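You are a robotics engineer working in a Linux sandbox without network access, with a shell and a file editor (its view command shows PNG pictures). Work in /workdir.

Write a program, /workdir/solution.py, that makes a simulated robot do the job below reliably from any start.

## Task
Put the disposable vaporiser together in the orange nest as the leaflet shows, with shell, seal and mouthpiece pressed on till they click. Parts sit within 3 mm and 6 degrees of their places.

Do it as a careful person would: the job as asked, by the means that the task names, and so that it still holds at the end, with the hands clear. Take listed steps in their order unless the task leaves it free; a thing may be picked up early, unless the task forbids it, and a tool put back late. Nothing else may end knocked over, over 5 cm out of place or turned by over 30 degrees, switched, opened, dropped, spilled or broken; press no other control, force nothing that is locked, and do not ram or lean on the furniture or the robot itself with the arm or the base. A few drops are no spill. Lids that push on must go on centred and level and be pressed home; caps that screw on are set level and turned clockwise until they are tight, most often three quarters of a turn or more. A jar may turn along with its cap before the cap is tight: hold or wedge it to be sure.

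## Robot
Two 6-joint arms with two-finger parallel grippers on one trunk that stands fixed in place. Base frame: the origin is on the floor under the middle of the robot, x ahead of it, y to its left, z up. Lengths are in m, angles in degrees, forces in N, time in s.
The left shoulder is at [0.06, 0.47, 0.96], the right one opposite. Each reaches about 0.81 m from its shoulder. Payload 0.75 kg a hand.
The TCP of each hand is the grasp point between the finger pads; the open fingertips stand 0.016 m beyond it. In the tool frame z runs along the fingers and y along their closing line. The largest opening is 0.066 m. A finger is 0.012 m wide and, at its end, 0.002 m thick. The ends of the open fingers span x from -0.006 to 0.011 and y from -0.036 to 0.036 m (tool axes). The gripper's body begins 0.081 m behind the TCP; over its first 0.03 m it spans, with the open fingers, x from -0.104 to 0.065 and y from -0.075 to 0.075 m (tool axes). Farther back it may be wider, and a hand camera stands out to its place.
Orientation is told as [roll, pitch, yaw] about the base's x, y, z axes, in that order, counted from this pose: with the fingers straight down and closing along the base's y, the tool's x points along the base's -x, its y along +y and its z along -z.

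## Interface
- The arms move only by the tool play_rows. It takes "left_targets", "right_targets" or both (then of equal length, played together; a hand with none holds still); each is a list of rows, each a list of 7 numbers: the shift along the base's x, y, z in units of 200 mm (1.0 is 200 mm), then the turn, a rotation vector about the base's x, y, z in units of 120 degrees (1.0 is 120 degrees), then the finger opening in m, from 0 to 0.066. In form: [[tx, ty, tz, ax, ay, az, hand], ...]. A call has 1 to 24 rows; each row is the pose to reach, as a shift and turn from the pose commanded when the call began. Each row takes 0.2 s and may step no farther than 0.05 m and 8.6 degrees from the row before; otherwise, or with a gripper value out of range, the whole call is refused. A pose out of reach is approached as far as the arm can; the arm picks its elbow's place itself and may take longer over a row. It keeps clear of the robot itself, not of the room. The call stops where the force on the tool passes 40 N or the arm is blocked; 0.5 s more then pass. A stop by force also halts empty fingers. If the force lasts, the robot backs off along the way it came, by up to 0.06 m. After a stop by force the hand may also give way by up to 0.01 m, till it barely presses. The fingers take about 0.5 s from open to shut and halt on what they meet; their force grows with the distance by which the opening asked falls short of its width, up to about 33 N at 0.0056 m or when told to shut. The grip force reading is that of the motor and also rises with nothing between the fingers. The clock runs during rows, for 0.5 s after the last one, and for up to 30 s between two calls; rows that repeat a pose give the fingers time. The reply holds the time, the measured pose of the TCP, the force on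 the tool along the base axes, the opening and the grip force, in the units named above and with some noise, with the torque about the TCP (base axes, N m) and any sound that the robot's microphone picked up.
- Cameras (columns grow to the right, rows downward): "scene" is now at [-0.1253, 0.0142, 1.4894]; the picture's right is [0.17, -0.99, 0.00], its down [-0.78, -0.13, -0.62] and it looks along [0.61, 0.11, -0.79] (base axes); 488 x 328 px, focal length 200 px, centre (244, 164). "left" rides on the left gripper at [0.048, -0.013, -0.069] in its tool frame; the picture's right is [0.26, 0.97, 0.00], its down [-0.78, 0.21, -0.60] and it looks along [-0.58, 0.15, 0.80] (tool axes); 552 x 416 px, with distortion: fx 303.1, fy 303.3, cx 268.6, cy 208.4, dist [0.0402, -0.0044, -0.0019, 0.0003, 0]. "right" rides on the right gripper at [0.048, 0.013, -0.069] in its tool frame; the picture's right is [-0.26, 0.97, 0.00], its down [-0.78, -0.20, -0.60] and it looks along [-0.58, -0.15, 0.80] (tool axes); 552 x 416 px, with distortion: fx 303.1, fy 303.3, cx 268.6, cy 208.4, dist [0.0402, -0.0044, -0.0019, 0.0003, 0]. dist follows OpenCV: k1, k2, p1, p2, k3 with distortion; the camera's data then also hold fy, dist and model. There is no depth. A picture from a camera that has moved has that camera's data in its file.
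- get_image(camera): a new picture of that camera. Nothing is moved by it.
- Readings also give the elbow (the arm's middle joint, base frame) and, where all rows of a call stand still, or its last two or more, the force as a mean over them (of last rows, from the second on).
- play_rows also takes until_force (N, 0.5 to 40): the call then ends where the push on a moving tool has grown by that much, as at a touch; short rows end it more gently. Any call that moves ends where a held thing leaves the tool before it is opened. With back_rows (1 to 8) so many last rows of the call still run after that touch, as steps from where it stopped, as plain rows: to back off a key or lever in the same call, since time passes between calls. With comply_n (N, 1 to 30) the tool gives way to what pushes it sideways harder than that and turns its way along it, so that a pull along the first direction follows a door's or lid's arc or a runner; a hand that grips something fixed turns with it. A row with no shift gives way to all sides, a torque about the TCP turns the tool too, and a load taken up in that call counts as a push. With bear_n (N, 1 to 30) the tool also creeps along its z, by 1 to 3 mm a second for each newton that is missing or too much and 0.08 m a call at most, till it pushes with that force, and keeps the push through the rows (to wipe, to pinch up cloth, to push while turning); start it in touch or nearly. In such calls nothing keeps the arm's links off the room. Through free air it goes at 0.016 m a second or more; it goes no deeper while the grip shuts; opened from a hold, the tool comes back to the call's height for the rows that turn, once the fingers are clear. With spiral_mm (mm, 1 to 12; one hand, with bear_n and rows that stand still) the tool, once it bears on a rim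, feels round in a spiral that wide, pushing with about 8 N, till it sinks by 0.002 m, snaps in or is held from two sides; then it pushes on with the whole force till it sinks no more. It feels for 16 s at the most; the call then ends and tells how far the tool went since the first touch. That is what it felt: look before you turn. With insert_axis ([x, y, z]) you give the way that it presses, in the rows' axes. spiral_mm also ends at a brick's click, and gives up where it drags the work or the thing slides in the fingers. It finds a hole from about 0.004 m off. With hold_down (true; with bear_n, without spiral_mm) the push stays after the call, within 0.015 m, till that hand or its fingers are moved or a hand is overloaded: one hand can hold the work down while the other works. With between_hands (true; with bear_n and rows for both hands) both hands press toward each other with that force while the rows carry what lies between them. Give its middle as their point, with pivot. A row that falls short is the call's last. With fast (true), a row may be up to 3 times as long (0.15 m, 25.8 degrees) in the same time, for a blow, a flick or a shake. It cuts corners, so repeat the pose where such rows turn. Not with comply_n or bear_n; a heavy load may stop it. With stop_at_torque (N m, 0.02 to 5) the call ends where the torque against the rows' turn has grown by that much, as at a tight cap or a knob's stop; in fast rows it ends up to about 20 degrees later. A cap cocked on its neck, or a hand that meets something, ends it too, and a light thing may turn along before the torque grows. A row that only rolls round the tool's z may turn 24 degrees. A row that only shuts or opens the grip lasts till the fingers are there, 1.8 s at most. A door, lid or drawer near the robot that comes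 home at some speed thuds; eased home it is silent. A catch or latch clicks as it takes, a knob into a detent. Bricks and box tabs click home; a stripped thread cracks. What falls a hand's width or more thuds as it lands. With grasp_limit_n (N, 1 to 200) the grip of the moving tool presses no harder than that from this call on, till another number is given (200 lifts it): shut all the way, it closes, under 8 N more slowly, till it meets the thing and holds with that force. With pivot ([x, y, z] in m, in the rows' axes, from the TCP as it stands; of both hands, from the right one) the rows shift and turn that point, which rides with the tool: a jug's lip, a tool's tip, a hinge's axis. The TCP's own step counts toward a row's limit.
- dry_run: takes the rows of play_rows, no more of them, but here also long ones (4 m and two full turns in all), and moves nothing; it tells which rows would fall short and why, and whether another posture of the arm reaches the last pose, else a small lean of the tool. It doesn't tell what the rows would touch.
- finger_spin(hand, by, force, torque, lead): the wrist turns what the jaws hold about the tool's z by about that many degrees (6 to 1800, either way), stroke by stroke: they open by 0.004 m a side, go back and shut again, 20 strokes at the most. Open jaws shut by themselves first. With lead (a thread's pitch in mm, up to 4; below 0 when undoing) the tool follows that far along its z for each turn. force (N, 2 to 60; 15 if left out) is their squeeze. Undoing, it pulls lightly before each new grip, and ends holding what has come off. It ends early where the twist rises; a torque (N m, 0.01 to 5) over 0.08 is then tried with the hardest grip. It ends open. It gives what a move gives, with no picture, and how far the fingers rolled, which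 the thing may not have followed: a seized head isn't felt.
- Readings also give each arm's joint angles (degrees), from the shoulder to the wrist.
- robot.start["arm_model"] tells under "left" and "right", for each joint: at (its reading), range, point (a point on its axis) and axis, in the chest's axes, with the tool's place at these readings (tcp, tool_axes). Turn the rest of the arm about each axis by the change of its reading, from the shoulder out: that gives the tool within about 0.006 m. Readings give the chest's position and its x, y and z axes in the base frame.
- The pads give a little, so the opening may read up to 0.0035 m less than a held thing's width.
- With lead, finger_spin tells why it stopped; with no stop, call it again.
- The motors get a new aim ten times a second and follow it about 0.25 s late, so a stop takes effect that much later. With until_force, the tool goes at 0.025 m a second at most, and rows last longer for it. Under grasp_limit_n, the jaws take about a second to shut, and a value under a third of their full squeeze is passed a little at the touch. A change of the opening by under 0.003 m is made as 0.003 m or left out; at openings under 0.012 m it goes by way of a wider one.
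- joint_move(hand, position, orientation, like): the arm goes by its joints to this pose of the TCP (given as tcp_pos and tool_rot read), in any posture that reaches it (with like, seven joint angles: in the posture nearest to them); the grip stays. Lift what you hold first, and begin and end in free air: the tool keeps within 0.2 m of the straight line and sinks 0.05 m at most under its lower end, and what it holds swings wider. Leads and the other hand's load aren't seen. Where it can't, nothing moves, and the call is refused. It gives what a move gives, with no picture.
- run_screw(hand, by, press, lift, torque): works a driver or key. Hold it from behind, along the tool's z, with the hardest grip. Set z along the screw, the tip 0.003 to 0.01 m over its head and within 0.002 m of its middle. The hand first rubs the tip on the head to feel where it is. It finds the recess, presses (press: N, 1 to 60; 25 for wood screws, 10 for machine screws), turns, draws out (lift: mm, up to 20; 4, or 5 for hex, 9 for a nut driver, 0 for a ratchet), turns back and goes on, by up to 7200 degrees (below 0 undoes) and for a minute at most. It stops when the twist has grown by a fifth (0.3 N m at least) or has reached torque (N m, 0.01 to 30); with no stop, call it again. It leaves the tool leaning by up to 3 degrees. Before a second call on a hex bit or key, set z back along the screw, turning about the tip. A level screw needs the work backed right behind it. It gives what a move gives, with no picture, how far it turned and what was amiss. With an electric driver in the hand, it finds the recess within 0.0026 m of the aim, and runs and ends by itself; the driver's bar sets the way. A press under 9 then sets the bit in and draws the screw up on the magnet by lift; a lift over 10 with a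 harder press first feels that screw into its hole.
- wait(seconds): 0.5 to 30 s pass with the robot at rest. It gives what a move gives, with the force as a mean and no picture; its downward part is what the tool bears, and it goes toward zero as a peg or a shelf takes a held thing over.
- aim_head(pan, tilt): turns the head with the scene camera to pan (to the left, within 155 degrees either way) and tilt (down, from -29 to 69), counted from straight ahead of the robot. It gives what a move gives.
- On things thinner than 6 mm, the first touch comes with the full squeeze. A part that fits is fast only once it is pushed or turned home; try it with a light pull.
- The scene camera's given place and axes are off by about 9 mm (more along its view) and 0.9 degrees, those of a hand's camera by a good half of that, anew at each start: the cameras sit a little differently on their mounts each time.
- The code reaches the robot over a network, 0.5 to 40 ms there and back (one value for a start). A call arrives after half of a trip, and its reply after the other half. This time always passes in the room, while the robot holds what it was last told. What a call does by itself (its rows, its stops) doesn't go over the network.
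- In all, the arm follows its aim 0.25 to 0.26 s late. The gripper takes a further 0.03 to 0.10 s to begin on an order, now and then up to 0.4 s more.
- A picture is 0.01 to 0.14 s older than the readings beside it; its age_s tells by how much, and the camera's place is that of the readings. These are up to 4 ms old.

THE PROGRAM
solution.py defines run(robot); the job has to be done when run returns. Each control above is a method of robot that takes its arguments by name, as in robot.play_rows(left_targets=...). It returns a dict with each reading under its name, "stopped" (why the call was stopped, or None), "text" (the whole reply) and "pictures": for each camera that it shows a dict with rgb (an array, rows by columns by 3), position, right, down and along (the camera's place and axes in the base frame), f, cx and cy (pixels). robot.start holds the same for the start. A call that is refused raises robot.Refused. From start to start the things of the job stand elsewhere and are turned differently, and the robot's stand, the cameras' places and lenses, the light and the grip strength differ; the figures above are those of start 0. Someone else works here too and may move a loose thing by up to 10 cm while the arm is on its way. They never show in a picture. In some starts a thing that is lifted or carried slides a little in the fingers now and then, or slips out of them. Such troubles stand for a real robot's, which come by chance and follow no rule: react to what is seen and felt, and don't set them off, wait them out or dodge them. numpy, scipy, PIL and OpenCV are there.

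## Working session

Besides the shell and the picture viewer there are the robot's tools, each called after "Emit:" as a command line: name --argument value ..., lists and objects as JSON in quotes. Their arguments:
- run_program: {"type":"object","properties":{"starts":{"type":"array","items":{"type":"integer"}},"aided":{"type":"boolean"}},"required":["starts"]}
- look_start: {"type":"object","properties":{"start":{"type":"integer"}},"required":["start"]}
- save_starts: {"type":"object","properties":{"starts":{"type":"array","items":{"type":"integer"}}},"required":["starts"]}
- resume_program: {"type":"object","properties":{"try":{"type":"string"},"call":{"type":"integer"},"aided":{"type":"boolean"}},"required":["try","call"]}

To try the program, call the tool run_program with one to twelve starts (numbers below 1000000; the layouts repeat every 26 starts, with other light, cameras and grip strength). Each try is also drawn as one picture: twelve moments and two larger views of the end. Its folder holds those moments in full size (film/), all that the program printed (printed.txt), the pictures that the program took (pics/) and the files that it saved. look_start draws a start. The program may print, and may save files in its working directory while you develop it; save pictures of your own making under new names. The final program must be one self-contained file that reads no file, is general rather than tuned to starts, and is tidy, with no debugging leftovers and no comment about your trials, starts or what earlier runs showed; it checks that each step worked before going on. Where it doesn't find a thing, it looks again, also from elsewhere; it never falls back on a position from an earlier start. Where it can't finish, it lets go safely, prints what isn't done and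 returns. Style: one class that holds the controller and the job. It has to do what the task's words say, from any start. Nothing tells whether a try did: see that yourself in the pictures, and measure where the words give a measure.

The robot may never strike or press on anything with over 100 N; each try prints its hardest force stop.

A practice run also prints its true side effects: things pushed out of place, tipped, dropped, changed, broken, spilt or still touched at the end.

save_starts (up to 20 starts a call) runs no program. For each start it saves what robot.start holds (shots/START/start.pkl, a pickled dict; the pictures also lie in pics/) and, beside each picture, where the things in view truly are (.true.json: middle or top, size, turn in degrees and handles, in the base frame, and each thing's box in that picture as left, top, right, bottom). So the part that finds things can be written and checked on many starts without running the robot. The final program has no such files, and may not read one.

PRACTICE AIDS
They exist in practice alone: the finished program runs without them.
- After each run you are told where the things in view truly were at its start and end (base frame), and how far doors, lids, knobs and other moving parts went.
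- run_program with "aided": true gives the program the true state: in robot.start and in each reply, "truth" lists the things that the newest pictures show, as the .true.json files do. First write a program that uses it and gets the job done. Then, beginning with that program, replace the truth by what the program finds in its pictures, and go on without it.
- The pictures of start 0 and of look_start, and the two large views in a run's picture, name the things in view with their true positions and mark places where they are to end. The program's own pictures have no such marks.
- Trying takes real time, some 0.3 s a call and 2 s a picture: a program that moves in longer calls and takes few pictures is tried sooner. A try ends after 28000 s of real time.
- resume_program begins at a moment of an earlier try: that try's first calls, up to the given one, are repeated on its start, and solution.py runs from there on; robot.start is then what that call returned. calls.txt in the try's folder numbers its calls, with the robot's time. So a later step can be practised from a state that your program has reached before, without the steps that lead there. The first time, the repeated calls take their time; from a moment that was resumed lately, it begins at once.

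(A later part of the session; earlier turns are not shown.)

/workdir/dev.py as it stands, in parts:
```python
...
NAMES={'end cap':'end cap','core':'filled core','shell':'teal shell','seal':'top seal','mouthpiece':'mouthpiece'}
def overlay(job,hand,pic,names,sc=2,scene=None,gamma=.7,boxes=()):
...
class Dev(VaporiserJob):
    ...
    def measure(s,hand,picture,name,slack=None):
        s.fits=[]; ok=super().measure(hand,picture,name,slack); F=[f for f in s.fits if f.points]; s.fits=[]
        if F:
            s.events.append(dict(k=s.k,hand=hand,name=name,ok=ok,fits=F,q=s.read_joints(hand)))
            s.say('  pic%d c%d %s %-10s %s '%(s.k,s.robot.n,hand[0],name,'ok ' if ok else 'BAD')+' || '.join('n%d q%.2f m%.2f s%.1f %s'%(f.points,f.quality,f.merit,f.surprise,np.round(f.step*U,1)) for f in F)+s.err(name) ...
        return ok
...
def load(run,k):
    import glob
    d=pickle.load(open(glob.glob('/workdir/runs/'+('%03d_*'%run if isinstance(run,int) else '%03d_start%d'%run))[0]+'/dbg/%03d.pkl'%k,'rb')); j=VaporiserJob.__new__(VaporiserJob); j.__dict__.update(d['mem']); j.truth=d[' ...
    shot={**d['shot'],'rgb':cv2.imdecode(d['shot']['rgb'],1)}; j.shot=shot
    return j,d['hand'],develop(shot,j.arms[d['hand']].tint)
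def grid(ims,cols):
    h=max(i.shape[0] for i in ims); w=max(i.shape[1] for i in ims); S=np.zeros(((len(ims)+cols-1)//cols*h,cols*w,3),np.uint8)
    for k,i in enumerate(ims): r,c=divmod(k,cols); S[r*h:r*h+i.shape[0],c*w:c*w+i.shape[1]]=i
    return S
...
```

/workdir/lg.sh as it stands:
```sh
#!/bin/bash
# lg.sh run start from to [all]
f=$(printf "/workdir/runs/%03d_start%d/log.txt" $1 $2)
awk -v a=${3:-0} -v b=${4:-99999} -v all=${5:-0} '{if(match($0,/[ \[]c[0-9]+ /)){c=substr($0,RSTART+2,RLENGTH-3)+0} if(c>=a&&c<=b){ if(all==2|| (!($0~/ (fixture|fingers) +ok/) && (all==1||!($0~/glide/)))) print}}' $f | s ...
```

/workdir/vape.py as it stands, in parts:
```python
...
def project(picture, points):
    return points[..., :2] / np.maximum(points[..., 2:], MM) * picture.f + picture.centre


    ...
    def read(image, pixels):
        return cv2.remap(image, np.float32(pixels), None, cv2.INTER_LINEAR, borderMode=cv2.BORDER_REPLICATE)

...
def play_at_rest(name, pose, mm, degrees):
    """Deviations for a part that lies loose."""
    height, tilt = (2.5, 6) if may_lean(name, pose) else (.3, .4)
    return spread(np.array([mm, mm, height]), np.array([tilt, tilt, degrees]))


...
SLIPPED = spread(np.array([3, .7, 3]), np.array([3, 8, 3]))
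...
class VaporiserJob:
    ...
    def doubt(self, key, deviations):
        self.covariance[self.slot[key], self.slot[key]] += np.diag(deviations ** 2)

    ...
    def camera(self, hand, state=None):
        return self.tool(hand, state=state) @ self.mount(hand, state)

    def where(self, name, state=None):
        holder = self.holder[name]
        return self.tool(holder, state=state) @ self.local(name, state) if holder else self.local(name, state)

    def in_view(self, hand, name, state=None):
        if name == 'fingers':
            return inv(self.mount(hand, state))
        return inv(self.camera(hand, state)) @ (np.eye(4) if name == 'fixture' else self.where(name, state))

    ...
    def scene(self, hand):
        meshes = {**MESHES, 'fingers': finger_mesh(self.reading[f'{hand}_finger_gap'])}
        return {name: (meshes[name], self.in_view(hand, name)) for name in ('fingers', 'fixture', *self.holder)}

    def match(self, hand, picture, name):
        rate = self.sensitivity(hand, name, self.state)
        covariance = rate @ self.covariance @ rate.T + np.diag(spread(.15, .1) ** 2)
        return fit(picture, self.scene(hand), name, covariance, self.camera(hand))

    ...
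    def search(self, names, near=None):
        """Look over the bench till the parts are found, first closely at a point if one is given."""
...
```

```bash
cd /workdir; export OMP_NUM_THREADS=1 OPENBLAS_NUM_THREADS=1; cat > zz.py <<'E'
# zz.py name zoom run:start:k[:o] ...   crops round a part; second row with overlay of the belief before the picture's fits
from dev import *
name=sys.argv[1]; sc=float(sys.argv[2]); A=[];B=[]
for a in sys.argv[3:]:
    r,s,k=map(int,a.split(':')[:3]); j,h,p=load((r,s),k)
    for n in ['fixture']+[n for n in('core','shell') if n in j.home][-1:]: j.measure(h,p,n)
    c=project(p,j.in_view(h,name)[None,:3,3])[0]*sc; W=1200//max(len(sys.argv)-3,2); H=min(W,450)
    for L,ns in((A,[]),(B,[name,'core'] if name=='shell' else [name])):
        im=overlay(j,h,p,ns,sc=sc,gamma=.55); im=cv2.getRectSubPix(im,(W,H),tuple(map(float,c))); cv2.putText(im,a+h[0],(4,16),0,.5,(0,255,255),1); L.append(im)
cv2.imwrite('v/a.png',grid(A+B,len(A)))
E
python zz.py "end cap" 3.2 26:6:39 26:16:33 26:11:39
```

```text
(no output)
```

View /workdir/v/a.png

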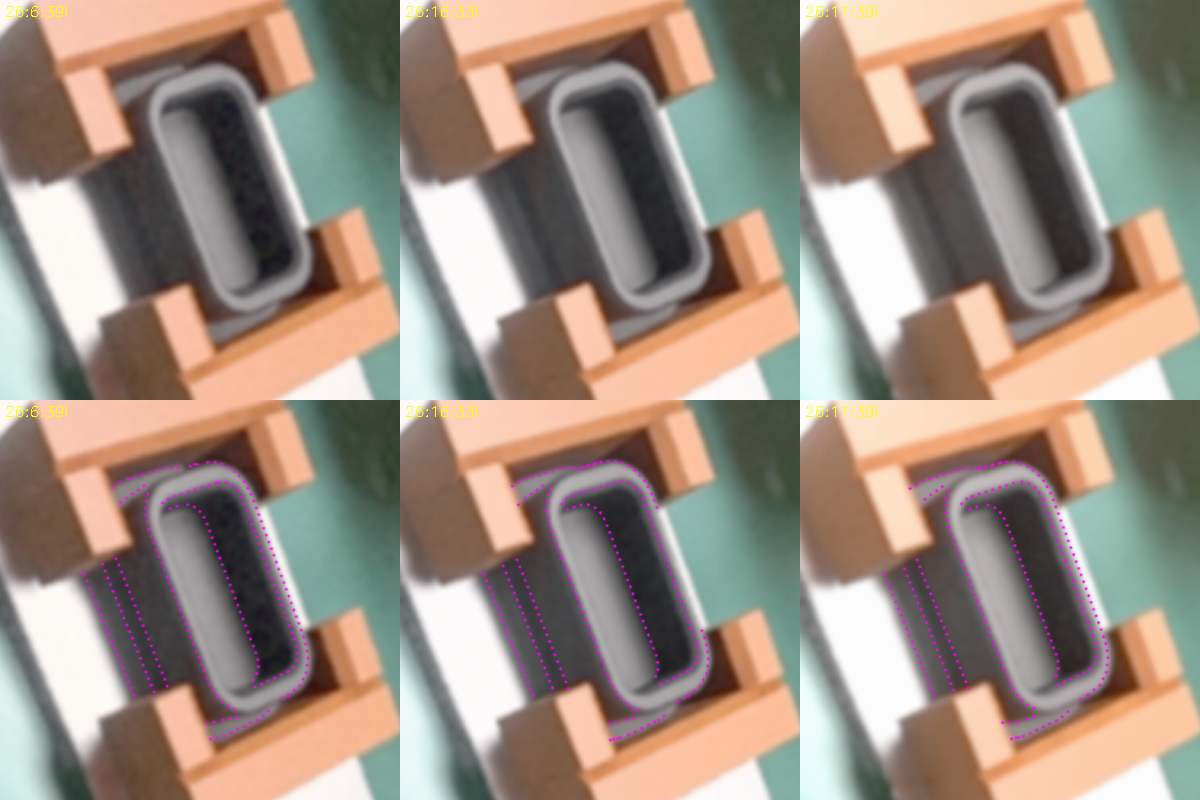

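```bash
cd /workdir; ./lg.sh 26 6 180 275 0 | grep -v " core " | cut -c1-190; ./lg.sh 26 6 214 236 1 | grep glide | cut -c1-70
```

```text
 pic50 c183 r shell ok n281 q1.00 m0.88 s0.8 [0.1 0.1 -0.5 0.2 0 0.1] ERR [-0.7 -0.2 0.5] y-0 t-0
TAKE shell c183 t463 pic50 None at [-2.7 -181.2 12.5] tilt90
 grasp left lean40 w40 q[59 53 69 -23 23 35.]
 pic51 c189 l shell ok n316 q0.87 m0.69 s0.9 [0.8 0.4 0 -0.1 0.1 0.1] || n316 q0.87 m0.69 s0.4 [0.9 0.4 0 -0.1 0.2 0.1] ERR [-0.3 0.2 0.5] y-0 t-0
 pic52 c191 l shell ok n327 q0.85 m0.65 s0.5 [-0.1 -0.1 0.1 0 0 0.] || n327 q0.84 m0.65 s0.3 [-0.1 -0.1 0.1 0 0 0.1] ERR [-0.3 0.1 0.5] y-0 t-0
 pic53 c193 l shell ok n329 q0.85 m0.61 s0.5 [0.1 0 0 -0.1 0 0.] || n329 q0.85 m0.61 s0.2 [0.1 0 -0.1 -0.1 0 0.] ERR [-0.3 0.2 0.5] y-0 t-0
 pic54 c201 l shell ok n319 q0.79 m0.59 s1.1 [0 0.9 0.3 -0.2 0.6 -0.6] || n319 q0.80 m0.59 s0.5 [0 0.9 0.3 -0.2 0.6 -0.6] ERR [0.1 0.4 -0.5] y-0 t-0
INSERT shell c201 t502 pic54 left at [-1.9 -180.6 40.5] tilt90
 pic55 c204 l shell ok n315 q0.68 m0.50 s0.8 [-0.1 -0.1 0.1 0.1 -0.1 -0.] || n316 q0.68 m0.50 s0.2 [-0.1 -0.1 0.1 0.1 -0.2 -0.1] ERR [0.5 0.5 1.] y0 t0
PASS_RIM shell c204 t513 pic55 left at [-0.5 -0.5 137.] tilt0
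 pic56 c206 l shell ok n321 q0.68 m0.50 s0.3 [0 0 0 0 -0.1 -0.] || n324 q0.68 m0.50 s0.1 [0 0 0 0 -0.1 -0.1] ERR [-0.3 0 -0.1] y0 t0
PASS_RIM shell c228 t542 pic56 left at [-0.7 0.7 65.3] tilt0
 pic57 c230 l shell ok n326 q0.72 m0.49 s0.3 [0 0 0 0 -0.1 0.] || n324 q0.71 m0.49 s0.1 [-0.1 0 -0.1 0 -0.2 0.] ERR [0.4 0 0.2] y0 t0
 pic58 c238 l shell ok n313 q0.69 m0.50 s0.5 [0 -0.1 0 0.1 0 0.] || n318 q0.70 m0.51 s0.1 [-0.1 -0.1 0 0.1 -0.1 0.] ERR [0.3 0.6 1.] y-0 t0
 pic59 c244 l shell ok n325 q0.68 m0.49 s0.4 [0 0.1 0 0 -0.1 0.] || n327 q0.68 m0.49 s0.1 [-0.1 0.1 -0.1 0 -0.2 -0.] ERR [0.4 0.2 0.4] y-0 t1
 pic60 c251 l shell ok n305 q0.68 m0.52 s0.5 [0 -0.1 0 0.1 0 0.] || n310 q0.68 m0.51 s0.1 [0 -0.2 0.1 0.2 0 0.] ERR [-0.2 0.3 0.6] y-0 t0
 pic61 c260 l shell ok n324 q0.71 m0.49 s2.5 [0 -0.2 0 0.7 0.1 0.2] || n323 q0.69 m0.49 s0.2 [0.1 -0.3 0.1 0.8 0.2 0.2] ERR [-0.6 0.5 0.6] y0 t-0
 pic62 c267 l shell ok n315 q0.71 m0.51 s1.4 [0 -0.1 0 0.4 0.1 0.1] || n319 q0.69 m0.51 s0.1 [0 -0.2 0 0.5 0.1 0.2] ERR [0.1 -0.2 0.7] y-0 t1
HITCH c272 pic62 the shell does not go in
INSERT shell c272 t600 pic62 left at [-0.6 2.4 136.1] tilt0
 pic63 c274 l shell ok n331 q0.70 m0.49 s0.6 [-0.1 0.1 0 0 -0.1 -0.1] || n332 q0.71 m0.49 s0.2 [-0.1 0.1 -0.1 0 -0.2 -0.1] ERR [0.1 -0.3 0.3] y0 t-0
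PASS_RIM shell c274 t607 pic63 left at [-0.9 0.7 137.3] tilt1
 glide c214 miss[-0.6 0.4 -1.9 -0.1 0 -0.] F[1 1 2.]
 glide c215 miss[-0.6 0.7 -1 0 -0.1 0.2] F[1 -1 2.]
 glide c216 miss[-0.2 0.4 -0.8 0.1 -0.2 0.2] F[0 -2 2.]
 glide c217 miss[0 0.4 -0.8 0.2 -0.1 0.] F[0 0 2.]
 glide c218 miss[0.1 0.7 -0.9 0.2 -0.1 0.] F[2 -3 2.]
 glide c219 miss[0 0.5 -0.7 0.2 -0.1 0.1] F[0 0 2.]
 glide c220 miss[0.3 0.5 -0.1 0.2 -0.1 0.1] F[0 -1 2.]
 glide c221 miss[0.3 0.2 0 0.2 0 0.1] F[0 -1 2.]
 glide c222 miss[0.4 0.2 0 0.1 0 0.] F[1 -1 2.]
 glide c223 miss[-0.5 -0.7 -0.5 -0.2 0.2 -0.3] F[-1 0 2.]
 glide c224 miss[-0.5 -0.6 -0.1 -0.1 0.2 -0.3] F[0 0 2.]
 glide c225 miss[-0.4 -0.4 0.2 0 0.2 -0.3] F[1 -1 3.]
 glide c226 miss[-0.4 -0.1 -1.7 0 0.1 0.] F[-1 2 1.]
 glide c227 miss[-0.7 0.3 -1.5 0.2 0.2 -0.] F[0 2 1.]
 glide c228 miss[-0.6 0.6 -1.1 0.3 0.2 0.] F[0 0 3.]
 glide c229 miss[0.2 -0.1 -0.5 -0.2 -0.2 0.3] F[0 -1 1.]
 glide c231 miss[0.3 0.5 -1.2 0.1 -0.2 0.2] F[1 -2 -1.]
 glide c232 miss[-0.5 1 -1.9 0.1 0.1 0.3] F[2 -3 -3.]
 glide c233 miss[0.1 0 -1.1 0.2 0 -0.1] F[-1 -1 -4.]
 glide c234 miss[1.1 -1.2 1.7 -0.3 -0.3 -0.3] F[-1 0 1.]
 glide c235 miss[0.6 -0.5 1.8 -0.2 -0.1 -0.2] F[0 -1 2.]
 glide c236 miss[0.7 -0.5 4.3 -0.1 -0.2 -0.3] F[-1 2 5.]
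```

```bash
cd /workdir; ./lg.sh 26 22 205 470 0 | grep -v " core " | cut -c1-190
```

```text
 pic57 c206 l shell ok n316 q0.65 m0.41 s0.9 [0.1 0.2 -0.2 0.1 0.1 0.1] || n313 q0.69 m0.40 s1.2 [0.1 0.1 0.2 -0.2 0.2 0.6] ERR [0 -0.3 -0.4] y0 t-0
 pic58 c208 l shell ok n332 q0.73 m0.49 s1.4 [0 0 0.2 -0.2 0.4 0.1] || n333 q0.74 m0.50 s0.3 [0.1 0 0.2 -0.2 0.5 0.1] ERR [0.1 -0.4 -0.4] y0 t-0
 pic59 c212 l shell ok n311 q0.81 m0.55 s0.9 [0 0.5 0.6 0 0.3 0.4] || n312 q0.82 m0.55 s0.4 [0 0.5 0.6 -0.1 0.4 0.4] ERR [0.5 -0.6 0.3] y1 t-0
INSERT shell c212 t518 pic59 left at [-148.5 -179.6 40.3] tilt90
 pic60 c215 l shell ok n418 q0.82 m0.63 s2.7 [-0.2 0.1 -0.1 0.9 -0.1 -0.3] || n387 q0.81 m0.64 s1.1 [-0.7 -0.2 -0.3 1.4 -0.9 -0.6] ERR [-1.5 0.4 1.1] y-1 t-3
PASS_RIM shell c215 t528 pic60 left at [-1.5 1.4 138.1] tilt0
 pic61 c217 l shell ok n410 q0.82 m0.64 s3.3 [-0.3 -0.2 -0.1 0.8 -0.5 -0.2] || n393 q0.84 m0.68 s1.2 [-0.6 -0.8 -0.3 1.8 -1 -0.3] ERR [-1 0.2 1.6] y0 t-3
PASS_RIM shell c239 t557 pic61 left at [0.8 -0.7 65.9] tilt0
 pic62 c241 l shell ok n390 q0.85 m0.65 s1.8 [-0.2 0 0 0.4 -0.3 -0.2] || n320 q0.85 m0.65 s0.5 [-0.4 0.5 -0.2 -0.5 -0.7 -0.3] ERR [-1.6 0.3 0.8] y-0 t-3
 pic63 c247 l shell ok n397 q0.86 m0.66 s1.3 [-0.1 -0.1 0 0.3 -0.2 -0.1] || n416 q0.92 m0.69 s1.1 [0.2 -2.6 0.1 4.1 0.2 0.6] ERR [-1.5 0.8 1.5] y0 t-2
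 pic64 c257 l shell ok n387 q0.82 m0.64 s1.1 [-0.1 -0.1 0 0.2 -0.2 -0.] || n412 q0.92 m0.69 s1.1 [0.3 -2.6 0.2 4.1 0.3 0.8] ERR [-1.7 0.8 1.4] y0 t-2
 pic65 c264 l shell ok n382 q0.90 m0.70 s1.2 [-0.1 -0.1 -0.1 0.3 -0.2 -0.1] || n429 q0.92 m0.68 s0.5 [0 -1.1 0.1 1.8 0 0.2] ERR [-1.4 1.4 1.7] y0 t-2
 pic66 c271 l shell ok n405 q0.84 m0.63 s0.9 [0.1 -0.2 0.1 0.1 -0.1 -0.] || n414 q0.88 m0.66 s0.5 [0.1 -1.3 0.1 1.8 -0.1 0.3] ERR [-0.6 1 1.3] y1 t-1
 pic67 c278 l shell ok n369 q0.87 m0.67 s0.9 [0 -0.1 0 0.2 -0.1 -0.1] || n415 q0.92 m0.69 s0.5 [0.1 -1.2 0.2 1.8 0.1 0.4] ERR [-0.4 1.6 1.4] y1 t-1
HITCH c285 pic67 the shell does not go in
INSERT shell c285 t617 pic67 left at [-0.9 0.5 135.] tilt1
 pic68 c287 l shell ok n431 q0.87 m0.71 s1.6 [0.2 -0.2 0 0.3 0.3 0.1] || n431 q0.87 m0.71 s0.3 [0.3 -0.2 0.1 0.3 0.4 0.2] ERR [-0.7 0.3 1.3] y1 t-1
PASS_RIM shell c287 t624 pic68 left at [0.3 -0.7 137.3] tilt0
 pic69 c289 l shell ok n413 q0.89 m0.72 s0.9 [0.1 0 0.1 0.1 0.2 0.1] || n406 q0.89 m0.72 s0.2 [0.1 -0.1 0.1 0.1 0.2 0.1] ERR [-0.2 1.6 1.2] y0 t0
PASS_RIM shell c314 t657 pic69 left at [0.2 0.7 65.8] tilt0
 pic70 c316 l shell ok n384 q0.80 m0.62 s1.0 [-0.1 0 0 0.2 -0.1 -0.2] || n420 q0.81 m0.61 s0.4 [-0.1 -0.8 0.1 1.3 0 0.1] ERR [-0.5 1.3 1.1] y0 t-1
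 pic71 c324 l shell ok n391 q0.83 m0.65 s0.7 [-0.1 0 0 0.1 -0.1 -0.1] || n423 q0.88 m0.66 s0.4 [0.1 -0.9 0.1 1.3 0.1 0.3] ERR [-0.3 1 1.3] y1 t-1
 pic72 c330 l shell ok n378 q0.83 m0.64 s0.5 [0 0 0 0.1 -0.1 -0.1] || n426 q0.84 m0.63 s0.3 [0.2 -0.8 0.2 1.2 0.3 0.3] ERR [-0.7 0.9 1.3] y1 t1
 pic73 c336 l shell ok n376 q0.83 m0.66 s0.8 [-0.1 -0.1 -0.1 0 -0.2 -0.] || n373 q0.84 m0.67 s0.2 [-0.1 -0.1 -0.1 0 -0.3 -0.] ERR [0.3 0.8 1.] y1 t-0
 pic74 c343 l shell ok n382 q0.81 m0.62 s0.4 [0 0 0 0 -0.1 -0.] || n417 q0.76 m0.59 s0.3 [0.2 -0.6 0.2 0.9 0.3 0.3] ERR [-0.5 1.2 1.4] y1 t-1
 pic75 c349 l shell ok n369 q0.79 m0.61 s0.7 [0.1 -0.1 0 0 -0.1 -0.] || n348 q0.70 m0.52 s1.9 [-1.1 -1.1 4.8 1.7 -1.8 0.5] ERR [1 0.9 0.9] y0 t-1
HITCH c356 pic75 the shell does not go in
INSERT shell c356 t712 pic75 left at [0.5 0.7 135.9] tilt1
 pic76 c358 l shell ok n432 q0.80 m0.66 s1.7 [0.2 -0.2 0 -0.2 0.2 0.4] || n351 q0.85 m0.66 s0.6 [0.2 0.8 0 -1.6 0.2 0.3] ERR [0.7 0.6 1.2] y0 t-2
PASS_RIM shell c358 t719 pic76 left at [0.7 0.6 136.2] tilt0
 pic77 c360 l shell ok n415 q0.84 m0.68 s1.1 [0.1 -0.1 0.1 -0.1 0.2 0.2] || n359 q0.86 m0.69 s0.4 [0 0.7 0 -1.3 0 0.2] ERR [1.3 1.2 1.7] y-0 t-2
PASS_RIM shell c383 t751 pic77 left at [-0.7 1.3 64.2] tilt0
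 pic78 c385 l shell ok n384 q0.82 m0.60 s0.5 [-0.1 -0.1 0 0.1 0 -0.] || n332 q0.71 m0.54 s2.0 [-1.2 -1 4.8 1.7 -1.8 0.2] ERR [1.1 0.8 1.5] y0 t-2
 pic79 c392 l shell ok n374 q0.85 m0.66 s0.2 [0 0 0 0 0 -0.] || n298 q0.70 m0.54 s1.4 [-1.1 1.8 -0.7 -2.5 -1.7 -0.9] ERR [1.9 1.1 1.3] y0 t-2
 pic80 c398 l shell ok n368 q0.81 m0.61 s0.2 [0 0 0 0 0 -0.] || n352 q0.69 m0.52 s2.0 [-1.3 -1.1 4.8 1.9 -1.9 0.4] ERR [1.8 1.1 0.7] y0 t-1
 pic81 c406 l shell ok n379 q0.82 m0.63 s0.3 [0 -0.1 0 0.1 0 -0.] || n345 q0.69 m0.52 s1.9 [-1.2 -0.8 4.8 1.4 -1.8 0.3] ERR [1.9 1.1 0.7] y1 t-1
 pic82 c414 l shell ok n373 q0.80 m0.59 s0.2 [0 0 0 0 0 -0.] || n371 q0.69 m0.51 s2.0 [-1.2 -1 4.7 1.7 -1.8 0.3] ERR [1.2 0.8 1.4] y0 t-1
LET_GO shell c422 t800 pic82 left at [1.3 1.6 54.8] tilt0
LOCATE shell c424 t803 pic82 None at [0 0 51.5] tilt0
 pic83 c427 l shell ok n225 q0.79 m0.62 s1.6 [-0.3 0.1 -1 -0.1 0.1 0.1] || n229 q0.79 m0.62 s0.5 [-0.3 0.2 -1.3 -0.1 0 0.2] ERR [-0.2 -0.1 0.4] y-0 t0
PRESS shell c427 t809 pic83 None at [-0.2 -0.1 52.4] tilt0
 pic84 c431 l shell ok n267 q0.87 m0.67 s2.8 [0.3 0.6 -0.9 -0.1 0 0.1] || n271 q0.83 m0.67 s0.5 [0.4 0.7 -1.2 0 0.1 0.1] ERR [-0.2 0.2 0.9] y-0 t0
 pic85 c434 l shell ok n249 q0.89 m0.67 s1.3 [0.1 0 -0.4 0 0.1 0.] || n249 q0.86 m0.67 s0.2 [0.1 0.1 -0.6 0.1 0.2 0.] ERR [-0.3 0.4 1.1] y-0 t0
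 [c440 play_rows] heard: snap
LOCATE shell c442 t840 pic85 None at [-0.3 0.4 53.1] tilt0
 pic86 c445 l shell ok n277 q0.84 m0.72 s3.3 [-0.3 0.2 1.1 0 -0.1 -0.] || n278 q0.84 m0.72 s0.5 [-0.3 0.1 1.2 0 -0.1 -0.1] ERR [-0.3 0.5 1.5] y-0 t0
CK seal call 445 clock 848
LOCATE seal c445 t848 pic86 None at [-94.2 -23.9 10.8] tilt0
SEARCH c445 t848 pic86 
 pic87 c447 l seal ok n148 q1.00 m0.78 s1.4 [-0.1 0.1 -0.5 0.6 -0.1 0.1] ERR [0.7 0.6 -0.4] y-1 t0
TAKE seal c447 t854 pic87 None at [-94.3 -24.4 10.6] tilt0
 grasp left lean20 w35 q[60 47 72 -19 52 64.]
 pic88 c451 l shell ok n165 q0.88 m0.61 s2.3 [-0.1 -0.6 -1.2 -0.3 -0.1 0.1] ERR [-0.9 -0.2 0.5] y-0 t0
 pic88 c451 l seal ok n142 q0.96 m0.53 s2.0 [-0.1 0.1 -1.1 0.4 0 -0.3] || n141 q0.94 m0.53 s1.7 [-0.1 0.1 -1.3 0.4 0 -0.3] ERR [0.2 0.4 -0.1] y-1 t0
 pic89 c453 l fixture BAD n136 q0.55 m0.47 s1.0 [-0.1 -0.2 0.1 -0.1 -0.1 0.]
 pic89 c453 l shell ok n157 q0.86 m0.59 s1.5 [-0.1 -0.4 0.1 -0.2 -0.2 0.1] ERR [-0.8 -0.2 0.4] y-0 t0
 pic89 c453 l seal ok n159 q0.92 m0.62 s0.9 [-0.1 0 0.2 -0.1 -0.2 -0.2] || n159 q0.93 m0.63 s0.8 [-0.1 0 0.2 -0.1 -0.4 -0.2] ERR [0.3 0.3 -0.1] y-1 t0
 pic90 c455 l fixture BAD n118 q0.54 m0.50 s1.0 [0.2 0 0 -0.1 0 -0.1]
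 pic90 c455 l shell ok n62 q0.75 m0.49 s3.4 [-0.1 0.4 1.2 0.2 0.3 -0.1] ERR [-0.5 -0.2 0.3] y0 t0
 pic90 c455 l seal ok n171 q0.96 m0.62 s2.1 [0.2 0 0.3 -0.6 0 -0.1] || n172 q0.96 m0.62 s1.6 [0.2 0 0.5 -0.8 0.1 -0.2] ERR [0.2 0.5 -0.3] y-1 t1
 pic91 c460 l shell ok n190 q0.90 m0.57 s1.4 [-0.1 0.1 -0.3 -0.3 0 -0.1] ERR [-0.5 -0.3 0.3] y0 t0
 pic91 c460 l seal ok n112 q0.91 m0.57 s2.1 [-0.1 -0.2 2 -0.2 -0.8 -0.] || n113 q0.91 m0.56 s0.8 [-0.1 -0.3 2.2 -0.2 -0.8 0.] ERR [2 0 -1.3] y-1 t-0
INSERT seal c460 t885 pic91 left at [-94 -23 37.7] tilt1
 pic92 c462 l shell ok n211 q0.86 m0.60 s2.5 [0.2 0.2 0.2 0.5 -0.3 0.3] ERR [-0.4 -0.1 0.3] y-0 t0
 pic92 c462 l seal ok n106 q0.86 m0.58 s2.7 [0.1 0.1 -0.8 -0.2 0.3 0.1] || n109 q0.91 m0.54 s1.7 [0 0 -4.4 2.1 -0.1 0.3] ERR [1.4 0 -0.5] y-0 t-1
PASS_RIM seal c462 t891 pic92 left at [-1.6 -1 116.5] tilt0
 pic93 c464 l shell ok n204 q0.88 m0.52 s2.1 [0.2 0.2 0.1 0.3 -0.1 0.] ERR [-0.4 -0.1 0.3] y-0 t0
 pic93 c464 l seal ok n116 q0.68 m0.52 s2.2 [0.1 0 -0.6 0 0.2 0.1] || n107 q0.94 m0.55 s1.5 [0 0 -3.8 2.2 0.1 0.3] ERR [1 0.3 -0.2] y0 t-2
```

```bash
cd /workdir; cat > rim.py <<'E'
import sys,re,glob
import numpy as np
for d in sorted(glob.glob('/workdir/runs/%03d_*'%int(sys.argv[1])),key=lambda d:int(d.split('start')[1])):
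    L=open(d+'/log.txt').read().split('\n'); on=False; seq=[]
    print(d.split('_')[1])
    for l in L:
        if l.startswith('PASS_RIM '+sys.argv[2]): on=len(sys.argv)>3 or float(re.search(r'\[(.*)\]',l).group(1).split()[2])<90
        elif re.match('LET_GO|HITCH',l):
            if on and seq: print('   ',' '.join(seq[-8:]),l[:7])
            on=False; seq=[]
        elif on and 'glide' in l:
            m,F=[np.array(x.split(),float) for x in re.findall(r'\[([^\]]*)\]',l)]; seq.append('(%.1f %.1f|%.1f %d)'%(*m[:3],F[2]))
        elif on and re.search(r'pic\d+ c\d+ . '+sys.argv[2],l):
            if len(seq)>1: print('   ',' '.join(seq[:-1][-8:]))
            seq=[]
E
python rim.py 26 shell | cut -c1-170 | head -62
```

```text
start5
    (0.3 1.4|-0.6 0) (0.5 -1.1|2.6 -2) (-0.6 0.9|0.8 1) (0.1 0.2|-0.1 1) (-0.7 0.4|-0.9 2) (0.1 0.1|1.6 5) (0.5 0.1|4.2 8)
    (0.6 -0.5|1.1 -1) (-0.2 0.1|0.4 1) (-0.7 0.3|-0.8 2) (-0.2 -0.4|1.5 6) (2.1 0.4|1.8 2) (1.9 0.8|-0.4 2) (1.4 0.1|1.6 5) (1.6 -0.0|4.4 6) LET_GO 
start6
    (0.3 0.5|-1.2 -1) (-0.5 1.0|-1.9 -3) (0.1 0.0|-1.1 -4) (1.1 -1.2|1.7 1) (0.6 -0.5|1.8 2) (0.7 -0.5|4.3 5)
    (-0.2 -0.3|0.6 -3) (0.7 -0.2|1.2 2) (0.6 -0.7|1.6 3) (0.7 -0.6|4.5 5)
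    (-0.8 0.1|-0.3 -4) (-0.0 -0.3|0.8 -2) (0.3 -0.0|2.0 3) (0.9 -0.9|2.8 2) (0.5 -1.1|5.5 4)
    (-1.1 -0.3|0.3 -3) (1.0 -0.9|1.1 0) (0.1 1.2|-0.1 1) (-0.3 -0.2|0.5 1) (-0.1 -0.8|2.2 2) (-0.3 -0.8|2.6 1) (-0.1 -0.7|4.7 6)
    (-0.2 0.8|0.1 -4) (0.3 0.2|1.1 -3) (0.4 -0.3|1.9 2) (0.1 0.2|1.9 3) (0.0 -0.9|4.1 6)
    (-0.2 0.2|0.4 -4) (-0.1 0.1|1.2 2) (0.5 -0.0|2.7 4) (0.6 0.1|5.5 7) (-0.6 2.2|-1.4 -3) HITCH c
    (-0.5 0.3|-2.0 -2) (-0.2 0.2|-1.6 -4) (-0.3 0.1|0.3 -4) (0.6 -0.9|2.8 2) (0.3 0.2|1.6 2) (0.6 -0.3|4.7 4)
    (1.0 0.1|2.0 -2) (0.1 -0.8|1.4 2) (-0.6 0.7|-0.1 2) (-0.5 0.5|-0.1 0) (0.0 0.5|0.4 2) (-0.2 -0.4|2.0 5) (0.3 -0.5|4.9 7)
    (0.2 -0.2|0.1 1) (1.1 -1.0|1.7 2) (-0.3 -0.3|2.1 4) (0.0 -0.5|5.0 8)
    (0.6 -0.3|0.3 -3) (-0.4 -2.1|1.8 3) (0.3 -1.8|3.3 4) (0.7 -2.0|5.9 5)
    (0.6 -0.3|1.6 -4) (0.5 0.0|1.2 2) (-0.5 -0.3|0.2 2) (-0.3 -0.3|1.8 3) (-0.2 -0.7|1.3 2) (0.5 -0.5|1.7 2) (0.3 -0.6|2.1 3) (0.4 -0.5|4.3 5) LET_GO 
start7
    (0.1 -0.1|-3.4 0) (0.4 0.1|0.2 1) (0.5 0.1|1.1 2) (0.8 0.2|2.5 2) (0.5 0.2|4.9 6)
    (-0.5 0.8|0.6 0) (-0.5 0.4|1.4 -1) (0.2 0.4|1.7 -1) (-0.5 -0.5|-1.5 2) (-0.4 -0.6|-1.6 0) (0.0 -0.8|-0.5 1) (0.7 0.6|1.3 3) (0.8 0.7|4.1 8)
    (0.2 0.6|4.4 -2) (0.6 0.5|-0.7 1) (0.1 -0.2|-0.1 -2) (-0.2 -1.3|-1.2 2) (-0.2 -0.9|1.6 5) (-0.3 -0.8|4.5 8)
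    (0.8 -0.2|0.7 -2) (0.2 0.2|-0.6 1) (0.2 0.8|-0.3 4) (0.6 1.3|1.8 8) (1.1 1.0|4.4 7)
    (-0.5 -0.7|0.1 -1) (0.1 -0.8|0.1 1) (-0.1 -0.3|-1.4 1) (0.0 -0.3|1.5 4) (0.1 -0.3|4.3 5) (0.7 -0.3|7.1 9)
    (-0.5 -0.1|-1.4 -1) (-0.6 0.0|-0.8 -4) (0.3 0.1|-0.1 2) (1.1 0.4|1.0 4) (1.4 0.6|3.6 4) (1.6 0.8|2.9 3) (0.8 0.5|1.3 3) (0.8 0.5|4.0 3) LET_GO 
start11
    (0.0 -1.9|-1.9 1) (0.2 -0.5|0.7 -2) (0.7 -0.1|-0.4 2) (0.8 -0.1|2.1 5) (1.7 -0.3|5.1 9)
    (0.1 -0.3|1.0 -2) (0.1 -0.1|1.3 2) (-0.1 0.5|1.7 3) (0.0 1.3|0.7 3) (0.2 0.5|-0.0 2) (0.2 0.1|1.8 4) (0.5 0.0|4.5 9) LET_GO 
start12
    (0.5 1.7|-2.2 2) (-0.2 0.5|-1.5 -4) (-0.2 -1.4|0.3 -4) (-0.5 -0.5|0.1 -2) (-0.0 -0.4|1.4 1) (0.2 -0.5|2.1 4) (0.6 -0.5|5.0 7)
    (-0.1 0.1|-0.2 -4) (0.5 -0.3|1.1 2) (0.2 0.3|1.5 2) (0.1 1.0|1.7 2) (-0.4 0.2|1.0 1) (-0.1 -0.2|1.6 4) (0.3 -0.2|4.6 8) LET_GO 
start13
    (0.3 0.6|-2.4 0) (-0.7 0.4|-0.6 -3) (0.4 -0.2|0.7 -3) (1.3 -0.6|1.3 1) (0.5 0.0|1.5 4) (0.6 -0.3|4.3 8)
    (-0.9 1.1|-0.3 1) (0.2 -0.1|0.2 1) (-0.5 0.4|-1.5 2) (-0.2 0.0|-0.8 2) (-0.1 0.1|-1.1 2) (0.4 0.1|-0.4 3) (0.7 0.3|1.3 6) (1.6 0.2|4.3 10) LET_GO 
start15
    (0.1 -0.2|0.0 2) (0.9 -0.4|0.5 2) (0.5 -0.4|2.5 4) (0.5 -0.5|5.3 9)
    (0.2 -0.1|1.6 -4) (-0.7 0.4|0.2 2) (0.1 0.0|-0.4 1) (-0.8 0.1|-0.8 2) (-0.6 0.1|2.0 4) (0.6 0.0|4.6 10)
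    (-0.1 -1.2|0.8 -2) (-0.1 0.1|0.6 -2) (-0.6 0.7|-0.9 3) (-0.7 0.5|1.8 7) (-0.2 1.0|-2.0 2) (0.3 0.7|-1.2 3) (0.3 0.6|1.5 7) (0.9 0.3|4.3 12) LET_GO 
start16
    (-0.9 0.1|-0.5 -2) (0.3 0.5|-0.4 -3) (0.4 -0.0|0.6 3) (0.4 0.0|1.2 4) (0.3 -0.2|4.1 6)
    (-0.1 -0.5|-0.0 -3) (0.4 -0.8|1.8 2) (-0.4 0.1|0.4 1) (-0.1 0.6|-0.5 2) (0.2 0.7|1.1 2) (0.0 -0.2|1.3 4) (0.5 -0.3|4.0 7) LET_GO 
start17
    (-0.3 0.2|-0.7 2) (-0.1 -0.2|0.2 1) (0.3 -1.1|3.1 4) (0.7 -1.3|5.7 8)
    (-0.7 0.1|1.7 0) (-0.6 0.3|1.8 2) (-0.5 1.3|-2.7 2) (0.4 -0.3|-0.9 -3) (1.2 0.1|-0.2 4) (1.8 -0.3|2.0 6) (2.1 -0.2|4.8 7)
    (-0.1 0.5|-1.2 1) (0.4 0.4|-1.1 2) (0.8 0.4|1.5 5) (1.3 0.8|2.0 2) (1.3 1.1|1.6 2) (1.0 0.9|2.1 3) (0.9 0.5|4.7 5) LET_GO 
start18
    (0.2 -0.4|-1.9 -3) (0.7 -1.0|-0.7 -3) (0.4 -0.4|1.8 -3) (-0.3 2.1|-1.3 2) (1.0 -2.0|2.7 -4) (-0.9 -0.6|-0.6 2) (-0.6 -0.7|1.8 5) (-0.3 -0.7|4.7 7)
    (0.4 0.6|1.3 -1) (0.2 1.0|-1.3 2) (-0.2 0.2|-0.5 0) (0.7 -0.7|-0.5 2) (0.5 -0.6|1.8 5) (0.5 -0.4|4.4 8)
    (-0.2 0.1|-0.4 -3) (-0.3 -0.5|-0.6 2) (-0.3 -0.4|1.2 7) (-0.0 -0.6|3.9 11)
    (-0.9 0.1|0.3 1) (-0.1 -0.7|0.5 2) (-0.7 0.7|-0.4 2) (-0.1 0.4|2.5 7) (1.8 0.9|0.1 3) (1.9 0.4|-0.9 1) (1.5 0.6|1.1 2) (1.5 -0.2|3.8 7) LET_GO 
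start20
    (0.1 0.1|-0.9 -3) (0.0 1.0|-0.3 3) (0.5 0.4|0.9 4) (0.3 -0.3|0.7 2) (0.1 -0.2|1.0 2) (-0.1 -0.7|0.9 3) (0.1 -0.8|3.6 7) LET_GO 
start22
    (0.3 0.6|-2.1 -4) (0.2 0.3|-0.0 -4) (0.9 -0.8|2.0 3) (1.0 -0.8|2.9 6)
    (0.4 -0.7|-0.3 -3) (0.6 0.8|-0.8 -4) (0.2 0.8|0.6 -4) (-1.1 0.4|-2.7 -3) (-0.9 0.6|-0.9 0) (-0.1 -0.2|1.9 1) (0.6 -1.5|3.7 2) (0.7 -1.5|6.3 5)
    (0.9 -0.5|2.0 -4) (0.0 -0.3|0.8 -3) (-0.1 0.2|0.5 1) (0.3 -0.2|3.4 5) (0.3 -0.9|6.2 7)
    (1.1 -0.2|0.4 -1) (0.0 0.4|0.3 -2) (0.1 1.3|-0.5 3) (-0.4 0.6|2.0 6) (-0.5 0.2|4.9 7)
    (0.7 -0.6|-1.0 -4) (0.2 -0.2|-0.6 -2) (-0.1 0.7|1.0 2) (0.2 0.3|3.1 5) (0.1 -0.1|5.8 7)
    (0.0 -1.7|2.7 -3) (0.1 -0.7|1.1 2) (0.0 0.2|-0.2 2) (0.2 -0.2|0.5 5) (0.4 -0.6|3.5 6) (1.0 -1.0|6.5 8) (-0.7 0.3|-2.4 -3) HITCH c
    (-0.3 0.9|-0.4 -3) (-0.4 -1.2|0.2 -2) (-0.2 0.2|0.3 -3) (0.4 0.4|0.7 2) (1.1 -0.4|3.0 4) (1.0 -0.5|5.8 10)
    (0.6 0.0|0.5 -2) (0.8 0.4|1.2 1) (0.7 0.6|2.6 4) (0.4 0.2|5.4 7)
    (0.0 0.1|-0.7 -3) (0.6 -0.6|0.2 3) (0.6 -0.8|3.2 5) (0.8 -0.8|6.1 8)
    (-1.6 -0.3|-0.7 -3) (0.4 0.5|0.1 -2) (0.0 1.3|-0.3 3) (0.9 0.9|1.8 2) (1.1 0.7|4.7 4)
    (0.4 0.3|-1.1 0) (0.7 0.6|-0.3 2) (0.5 0.3|2.5 4) (0.9 -0.1|4.9 10)
    (-0.3 -1.0|1.3 -2) (-0.9 -0.2|-0.2 -2) (-0.1 -0.2|0.1 -1) (-0.3 0.7|0.7 2) (0.2 0.8|2.9 5) (1.1 0.8|5.6 8) (0.8 0.5|-1.5 -4) HITCH c
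```

```bash
cd /workdir; export OMP_NUM_THREADS=1 OPENBLAS_NUM_THREADS=1; cat > z2.py <<'E'
# z2.py name zoom run:start:k ... : firm fit (top) and slack fit (bottom)
from dev import *
name=sys.argv[1]; sc=float(sys.argv[2]); A=[];B=[]
for a in sys.argv[3:]:
    r,s,k=map(int,a.split(':')[:3]); j,h,p=load((r,s),k)
    for n in ['fixture']+[n for n in('core','shell') if n in j.home][-1:]: j.measure(h,p,n)
    c=project(p,j.in_view(h,name)[None,:3,3])[0]*sc; W=1200//max(len(sys.argv)-3,2); H=min(W,500)
    for L in(A,B):
        if L is B: j.doubt(name,SLIPPED if j.holder[name] else play_at_rest(name,j.where(name),7,12))
        f=j.match(h,p,name); S=j.scene(h); S[name]=(S[name][0],f.pose)
        im=overlay(j,h,p,[name],sc=sc,gamma=.6,scene=S); im=cv2.getRectSubPix(im,(W,H),tuple(map(float,c))); cv2.putText(im,a+h[0]+' q%.2f m%.2f'%(f.quality,f.merit),(4,16),0,.5,(0,255,255),1); L.append(im)
cv2.imwrite('v/a.png',grid(A+B,len(A)))
E
python z2.py shell 1.8 26:22:61 26:22:63 24:24:69
```

```text
(no output)
```

View /workdir/v/a.png

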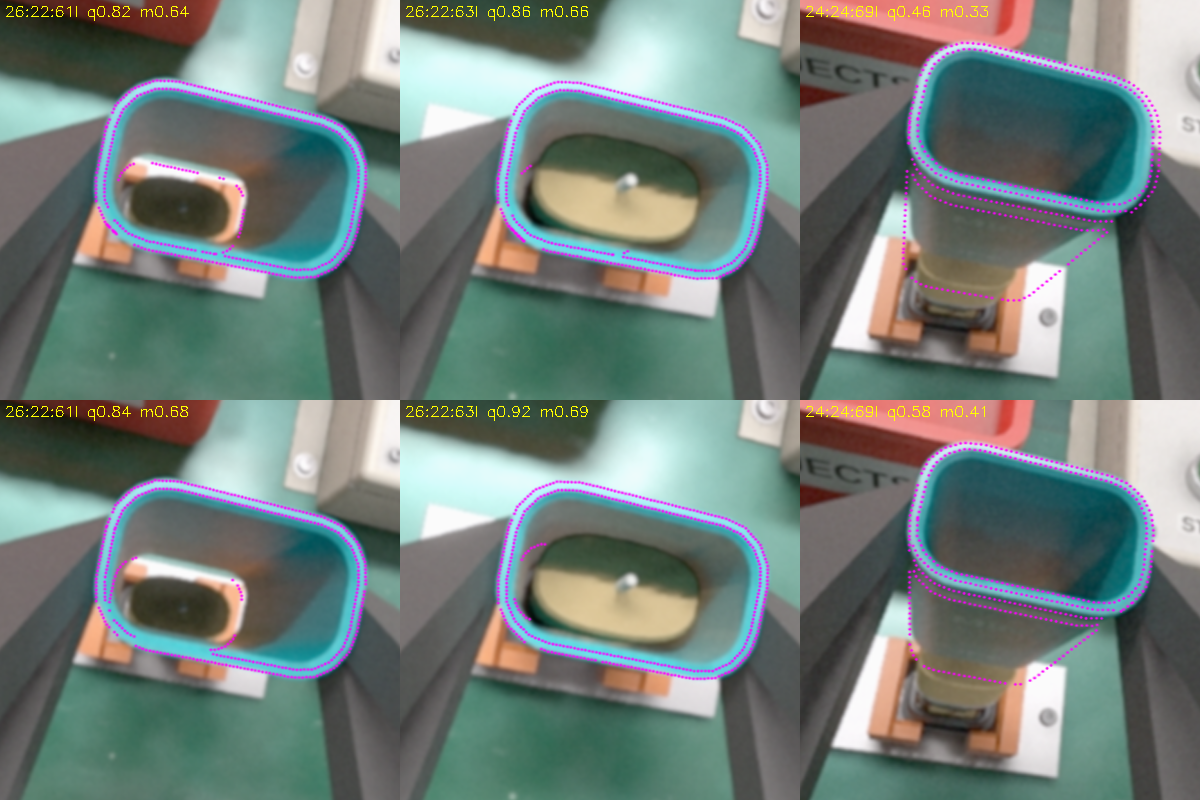

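```bash
cd /workdir; ./lg.sh 26 22 515 540 1 | cut -c1-190; ./lg.sh 26 15 170 186 0 | cut -c1-170
```

```text
 pic102 c515 r mouthpiece ok n89 q0.76 m0.40 s1.0 [0.3 0.7 0.4 0.3 -0.5 -0.1] || n89 q0.76 m0.40 s0.3 [0.3 0.7 0.4 0.4 -0.6 -0.1] ERR [0.3 0.5 1.1] y-1 t-2
INSERT mouthpiece c515 t988 pic102 right at [-3.7 -91.5 41.1] tilt111
 pic103 c519 r shell ok n179 q0.64 m0.26 s2.4 [0 -0.5 0 -0.4 0.1 -0.] ERR [-0.3 -0.1 0.3] y-0 t0
 pic103 c519 r mouthpiece ok n89 q0.87 m0.46 s1.4 [0 0.1 -0.2 0.4 0.2 0.3] || n90 q0.86 m0.46 s0.2 [0 0.1 -0.3 0.5 0.3 0.4] ERR [-0.9 -0.1 0.3] y1 t-2
PASS_RIM mouthpiece c519 t1003 pic103 right at [-1.9 -0.1 132.3] tilt0
 glide c520 miss[-0.2 -0.3 -0.8 0.2 0.1 0.1] F[-1 2 2.]
 pic104 c521 r shell ok n174 q0.67 m0.28 s1.4 [0 -0.2 0 -0.2 0.1 -0.] ERR [-0.3 -0.1 0.3] y-0 t0
 pic104 c521 r mouthpiece ok n89 q0.88 m0.46 s0.5 [0 0 -0.1 0.1 0.1 0.1] || n90 q0.87 m0.47 s0.1 [0 0 -0.1 0.1 0.2 0.2] ERR [-1.2 0.6 0.9] y0 t-2
 glide c522 miss[-0.2 -0.1 -0.1 0 0.2 0.] F[0 -2 -3.]
 glide c523 miss[-0.5 -0.5 -2.7 0 0.6 -0.1] F[-2 -4 2.]
 glide c524 miss[-0.3 -0.5 -1.9 0 0.4 -0.2] F[-1 -2 3.]
 glide c525 miss[0.3 -0.7 -3.3 -0.4 0.2 0.1] F[-2 -4 2.]
 glide c526 miss[-0.3 0.8 -3 0.1 0 0.1] F[2 2 2.]
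 glide c527 miss[-0.2 1.3 -0.5 0.3 -0.1 0.3] F[-3 -5 2.]
 glide c528 miss[-0.2 1.2 2 0.2 -0.1 0.2] F[-2 -5 4.]
 glide c529 miss[0.6 0.8 4.7 0.4 -0.5 0.2] F[0 2 5.]
LET_GO mouthpiece c529 t1016 pic104 right at [0.6 0.8 110.3] tilt1
 glide c531 miss[0.2 -0.6 -1.9 -0.2 -0.1 -0.3] F[5 10 -3.]
LOCATE mouthpiece c531 t1020 pic104 None at [0 0 108.5] tilt0
 pic105 c534 r shell ok n94 q0.74 m0.34 s1.5 [-0.3 0.1 0 0 0.2 -0.1] ERR [-0.3 -0.1 0.3] y-0 t0
 pic105 c534 r mouthpiece ok n92 q0.79 m0.31 s1.5 [-0.6 0.3 -0.3 0.4 -0.3 -0.4] || n53 q0.86 m0.43 s1.5 [-0.1 0.5 0.5 6.2 -6.2 -3.1] ERR [-0.4 0.3 -1.] y3 t9
TAKE mouthpiece c534 t1024 pic105 None at [-0.4 0.3 108.] tilt9
 grasp left lean28 w23 q[54 49 49 -25 73 62.]
 pic106 c540 l shell ok n148 q0.81 m0.46 s1.7 [0.3 0.1 0.2 0 0.1 -0.] ERR [-0.3 0 0.3] y-0 t0
 pic106 c540 l mouthpiece ok n75 q0.42 m0.28 s5.7 [0.1 2.3 -1.1 1.8 0 -0.5] || n85 q0.89 m0.47 s1.7 [0 2 -2.6 7.5 -2.9 -0.] ERR [-1.9 0 1.8] y-0 t1
 pic49 c170 l shell ok n160 q1.00 m0.89 s0.4 [0 0.1 -0.1 0 -0.1 0.1] || n160 q1.00 m0.89 s0.2 [0 0.1 -0.1 -0.1 -0.1 0.1] ERR [0.1 -0.2 -0.7] y-0 t-0
 pic50 c172 l shell ok n156 q0.99 m0.89 s0.9 [0.1 -0.3 0.1 0.1 0 0.1] || n156 q0.99 m0.89 s0.5 [0.1 -0.2 0.1 0.1 0 0.1] ERR [0.2 -0.2 -0.7] y-0 t-0
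 pic51 c174 l shell ok n153 q1.00 m0.86 s0.4 [-0.1 0 -0.1 0.1 0 0.1] || n153 q1.00 m0.86 s0.3 [-0.1 0 -0.1 0.1 0.1 0.1] ERR [0.2 -0.2 -0.7] y-0 t-0
 [c177 play_rows] stopped in row 6 (left hand): the held thing left the tool; the commanded pose is now the measured one
HITCH c177 pic51 the left arm was stopped
LOCATE shell c179 t432 pic51 None at [-151.4 22.8 43.1] tilt90
SEARCH c179 t432 pic51 
 pic52 c182 l shell ok n270 q1.00 m0.86 s0.8 [0 0 0.1 -0.3 0.1 0.1] ERR [0.4 0 -0.6] y-0 t-0
TAKE shell c182 t436 pic52 None at [-151.6 23 12.4] tilt90
 grasp left lean10 w40 q[57 32 100 13 51 57.]
 pic53 c186 l core ok n37 q0.68 m0.50 s0.7 [0 0 0.1 0.1 -0.2 -0.1] ERR [0.1 0.5 -0.] y-0 t0
 pic53 c186 l shell ok n288 q1.00 m0.89 s1.0 [0.2 -0.5 -0.3 -0.1 0 0.1] || n308 q1.00 m0.90 s0.2 [0.2 -0.5 -0.3 -0.1 0 0.1] ERR [-0.1 0 -0.6] y-0 t-0
```

```bash
cd /workdir; export OMP_NUM_THREADS=1 OPENBLAS_NUM_THREADS=1; cat > sl.py <<'E'
# where firm and slack fits disagree, which is right?
from dev import *
import glob,re
from multiprocessing import Pool
def one(d):
    r,s=map(int,re.findall(r'(\d+)_start(\d+)',d)[0]); out=[]
    j,_,_=load((r,s),0); t=j.truth.get('filled core')
    if not t: return out
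    st=np.array([t['centre'][0]+.01,t['centre'][1]-.13,.76])
    for l in open(d+'/log.txt'):
        m=re.match(r'  pic(\d+) c\d+ . (end cap|core|shell|seal|mouthpiece) .*\|\|',l)
        if not m: continue
        a,b=[np.array(x.split(),float) for x in re.findall(r'\[([^\]]*)\]',l)[:2]] if len(re.findall(r'\[',l))>2 else (np.zeros(6),)*2
        if norm((a-b)/[1.5,1.5,1.5,2.5,2.5,2.5])<1: continue
        k,name=int(m.group(1)),m.group(2); j,h,p=load((r,s),k); t=j.truth.get(NAMES[name])
        if not t: continue
        for n in ['fixture']+[n for n in('core','shell') if n in j.home][-1:]: j.measure(h,p,n)
        row=[]
        for i in(0,1):
            if i: j.doubt(name,SLIPPED if j.holder[name] else play_at_rest(name,j.where(name),7,12))
            f=j.match(h,p,name)
            if not f.points: break
            W=j.camera(h)@f.pose; e=norm(W[:3,3]-np.array(t['centre'])+st)*1e3; dt=abs(np.degrees(np.arccos(W[2,2].clip(-1,1)))-t['tilt']); dy=abs((np.degrees(np.arctan2(W[1,0],W[0,0]))-t['yaw']+90)%180-90)
            row+=[f.points,f.quality,f.merit,f.surprise,norm([e,dt/2,dy/2])]
        else: out.append((r,s,k,name,bool(j.holder[name]),norm(j.where(name)[:2,3])<.015,*row))
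    return out
if __name__=='__main__':
    R=sum(Pool(2).map(one,[d for r in sys.argv[1].split(',') for d in glob.glob('/workdir/runs/%03d_*'%int(r))]),[])
    pickle.dump(R,open('sl.pkl','wb')); print(len(R))
E
time python sl.py 22,23,24,26; python - <<'E'
import pickle
R=pickle.load(open('/workdir/sl.pkl','rb'))
for r in sorted(R,key=lambda r:r[10]-r[15]):
    n0,q0,m0,s0,e0,n1,q1,m1,s1,e1=r[6:]
    acc=m1>max(1.15*m0+.02,.27) and q1>.55
    if acc or e0-e1>1: print('%d:%d:%d %-5s %s%s n%d q%.2f m%.2f s%.1f e%.1f | n%d q%.2f m%.2f s%.1f e%.1f %s'%(*r[:3],r[3][:5],'H'*r[4],'N'*r[5],*r[6:],'ACC'*acc))
E
```

```text
486
real	2m59.770s
user	4m48.060s
sys	0m9.310s
Traceback (most recent call last):
  File "<stdin>", line 6, in <module>
TypeError: can't multiply sequence by non-int of type 'numpy.bool'
```

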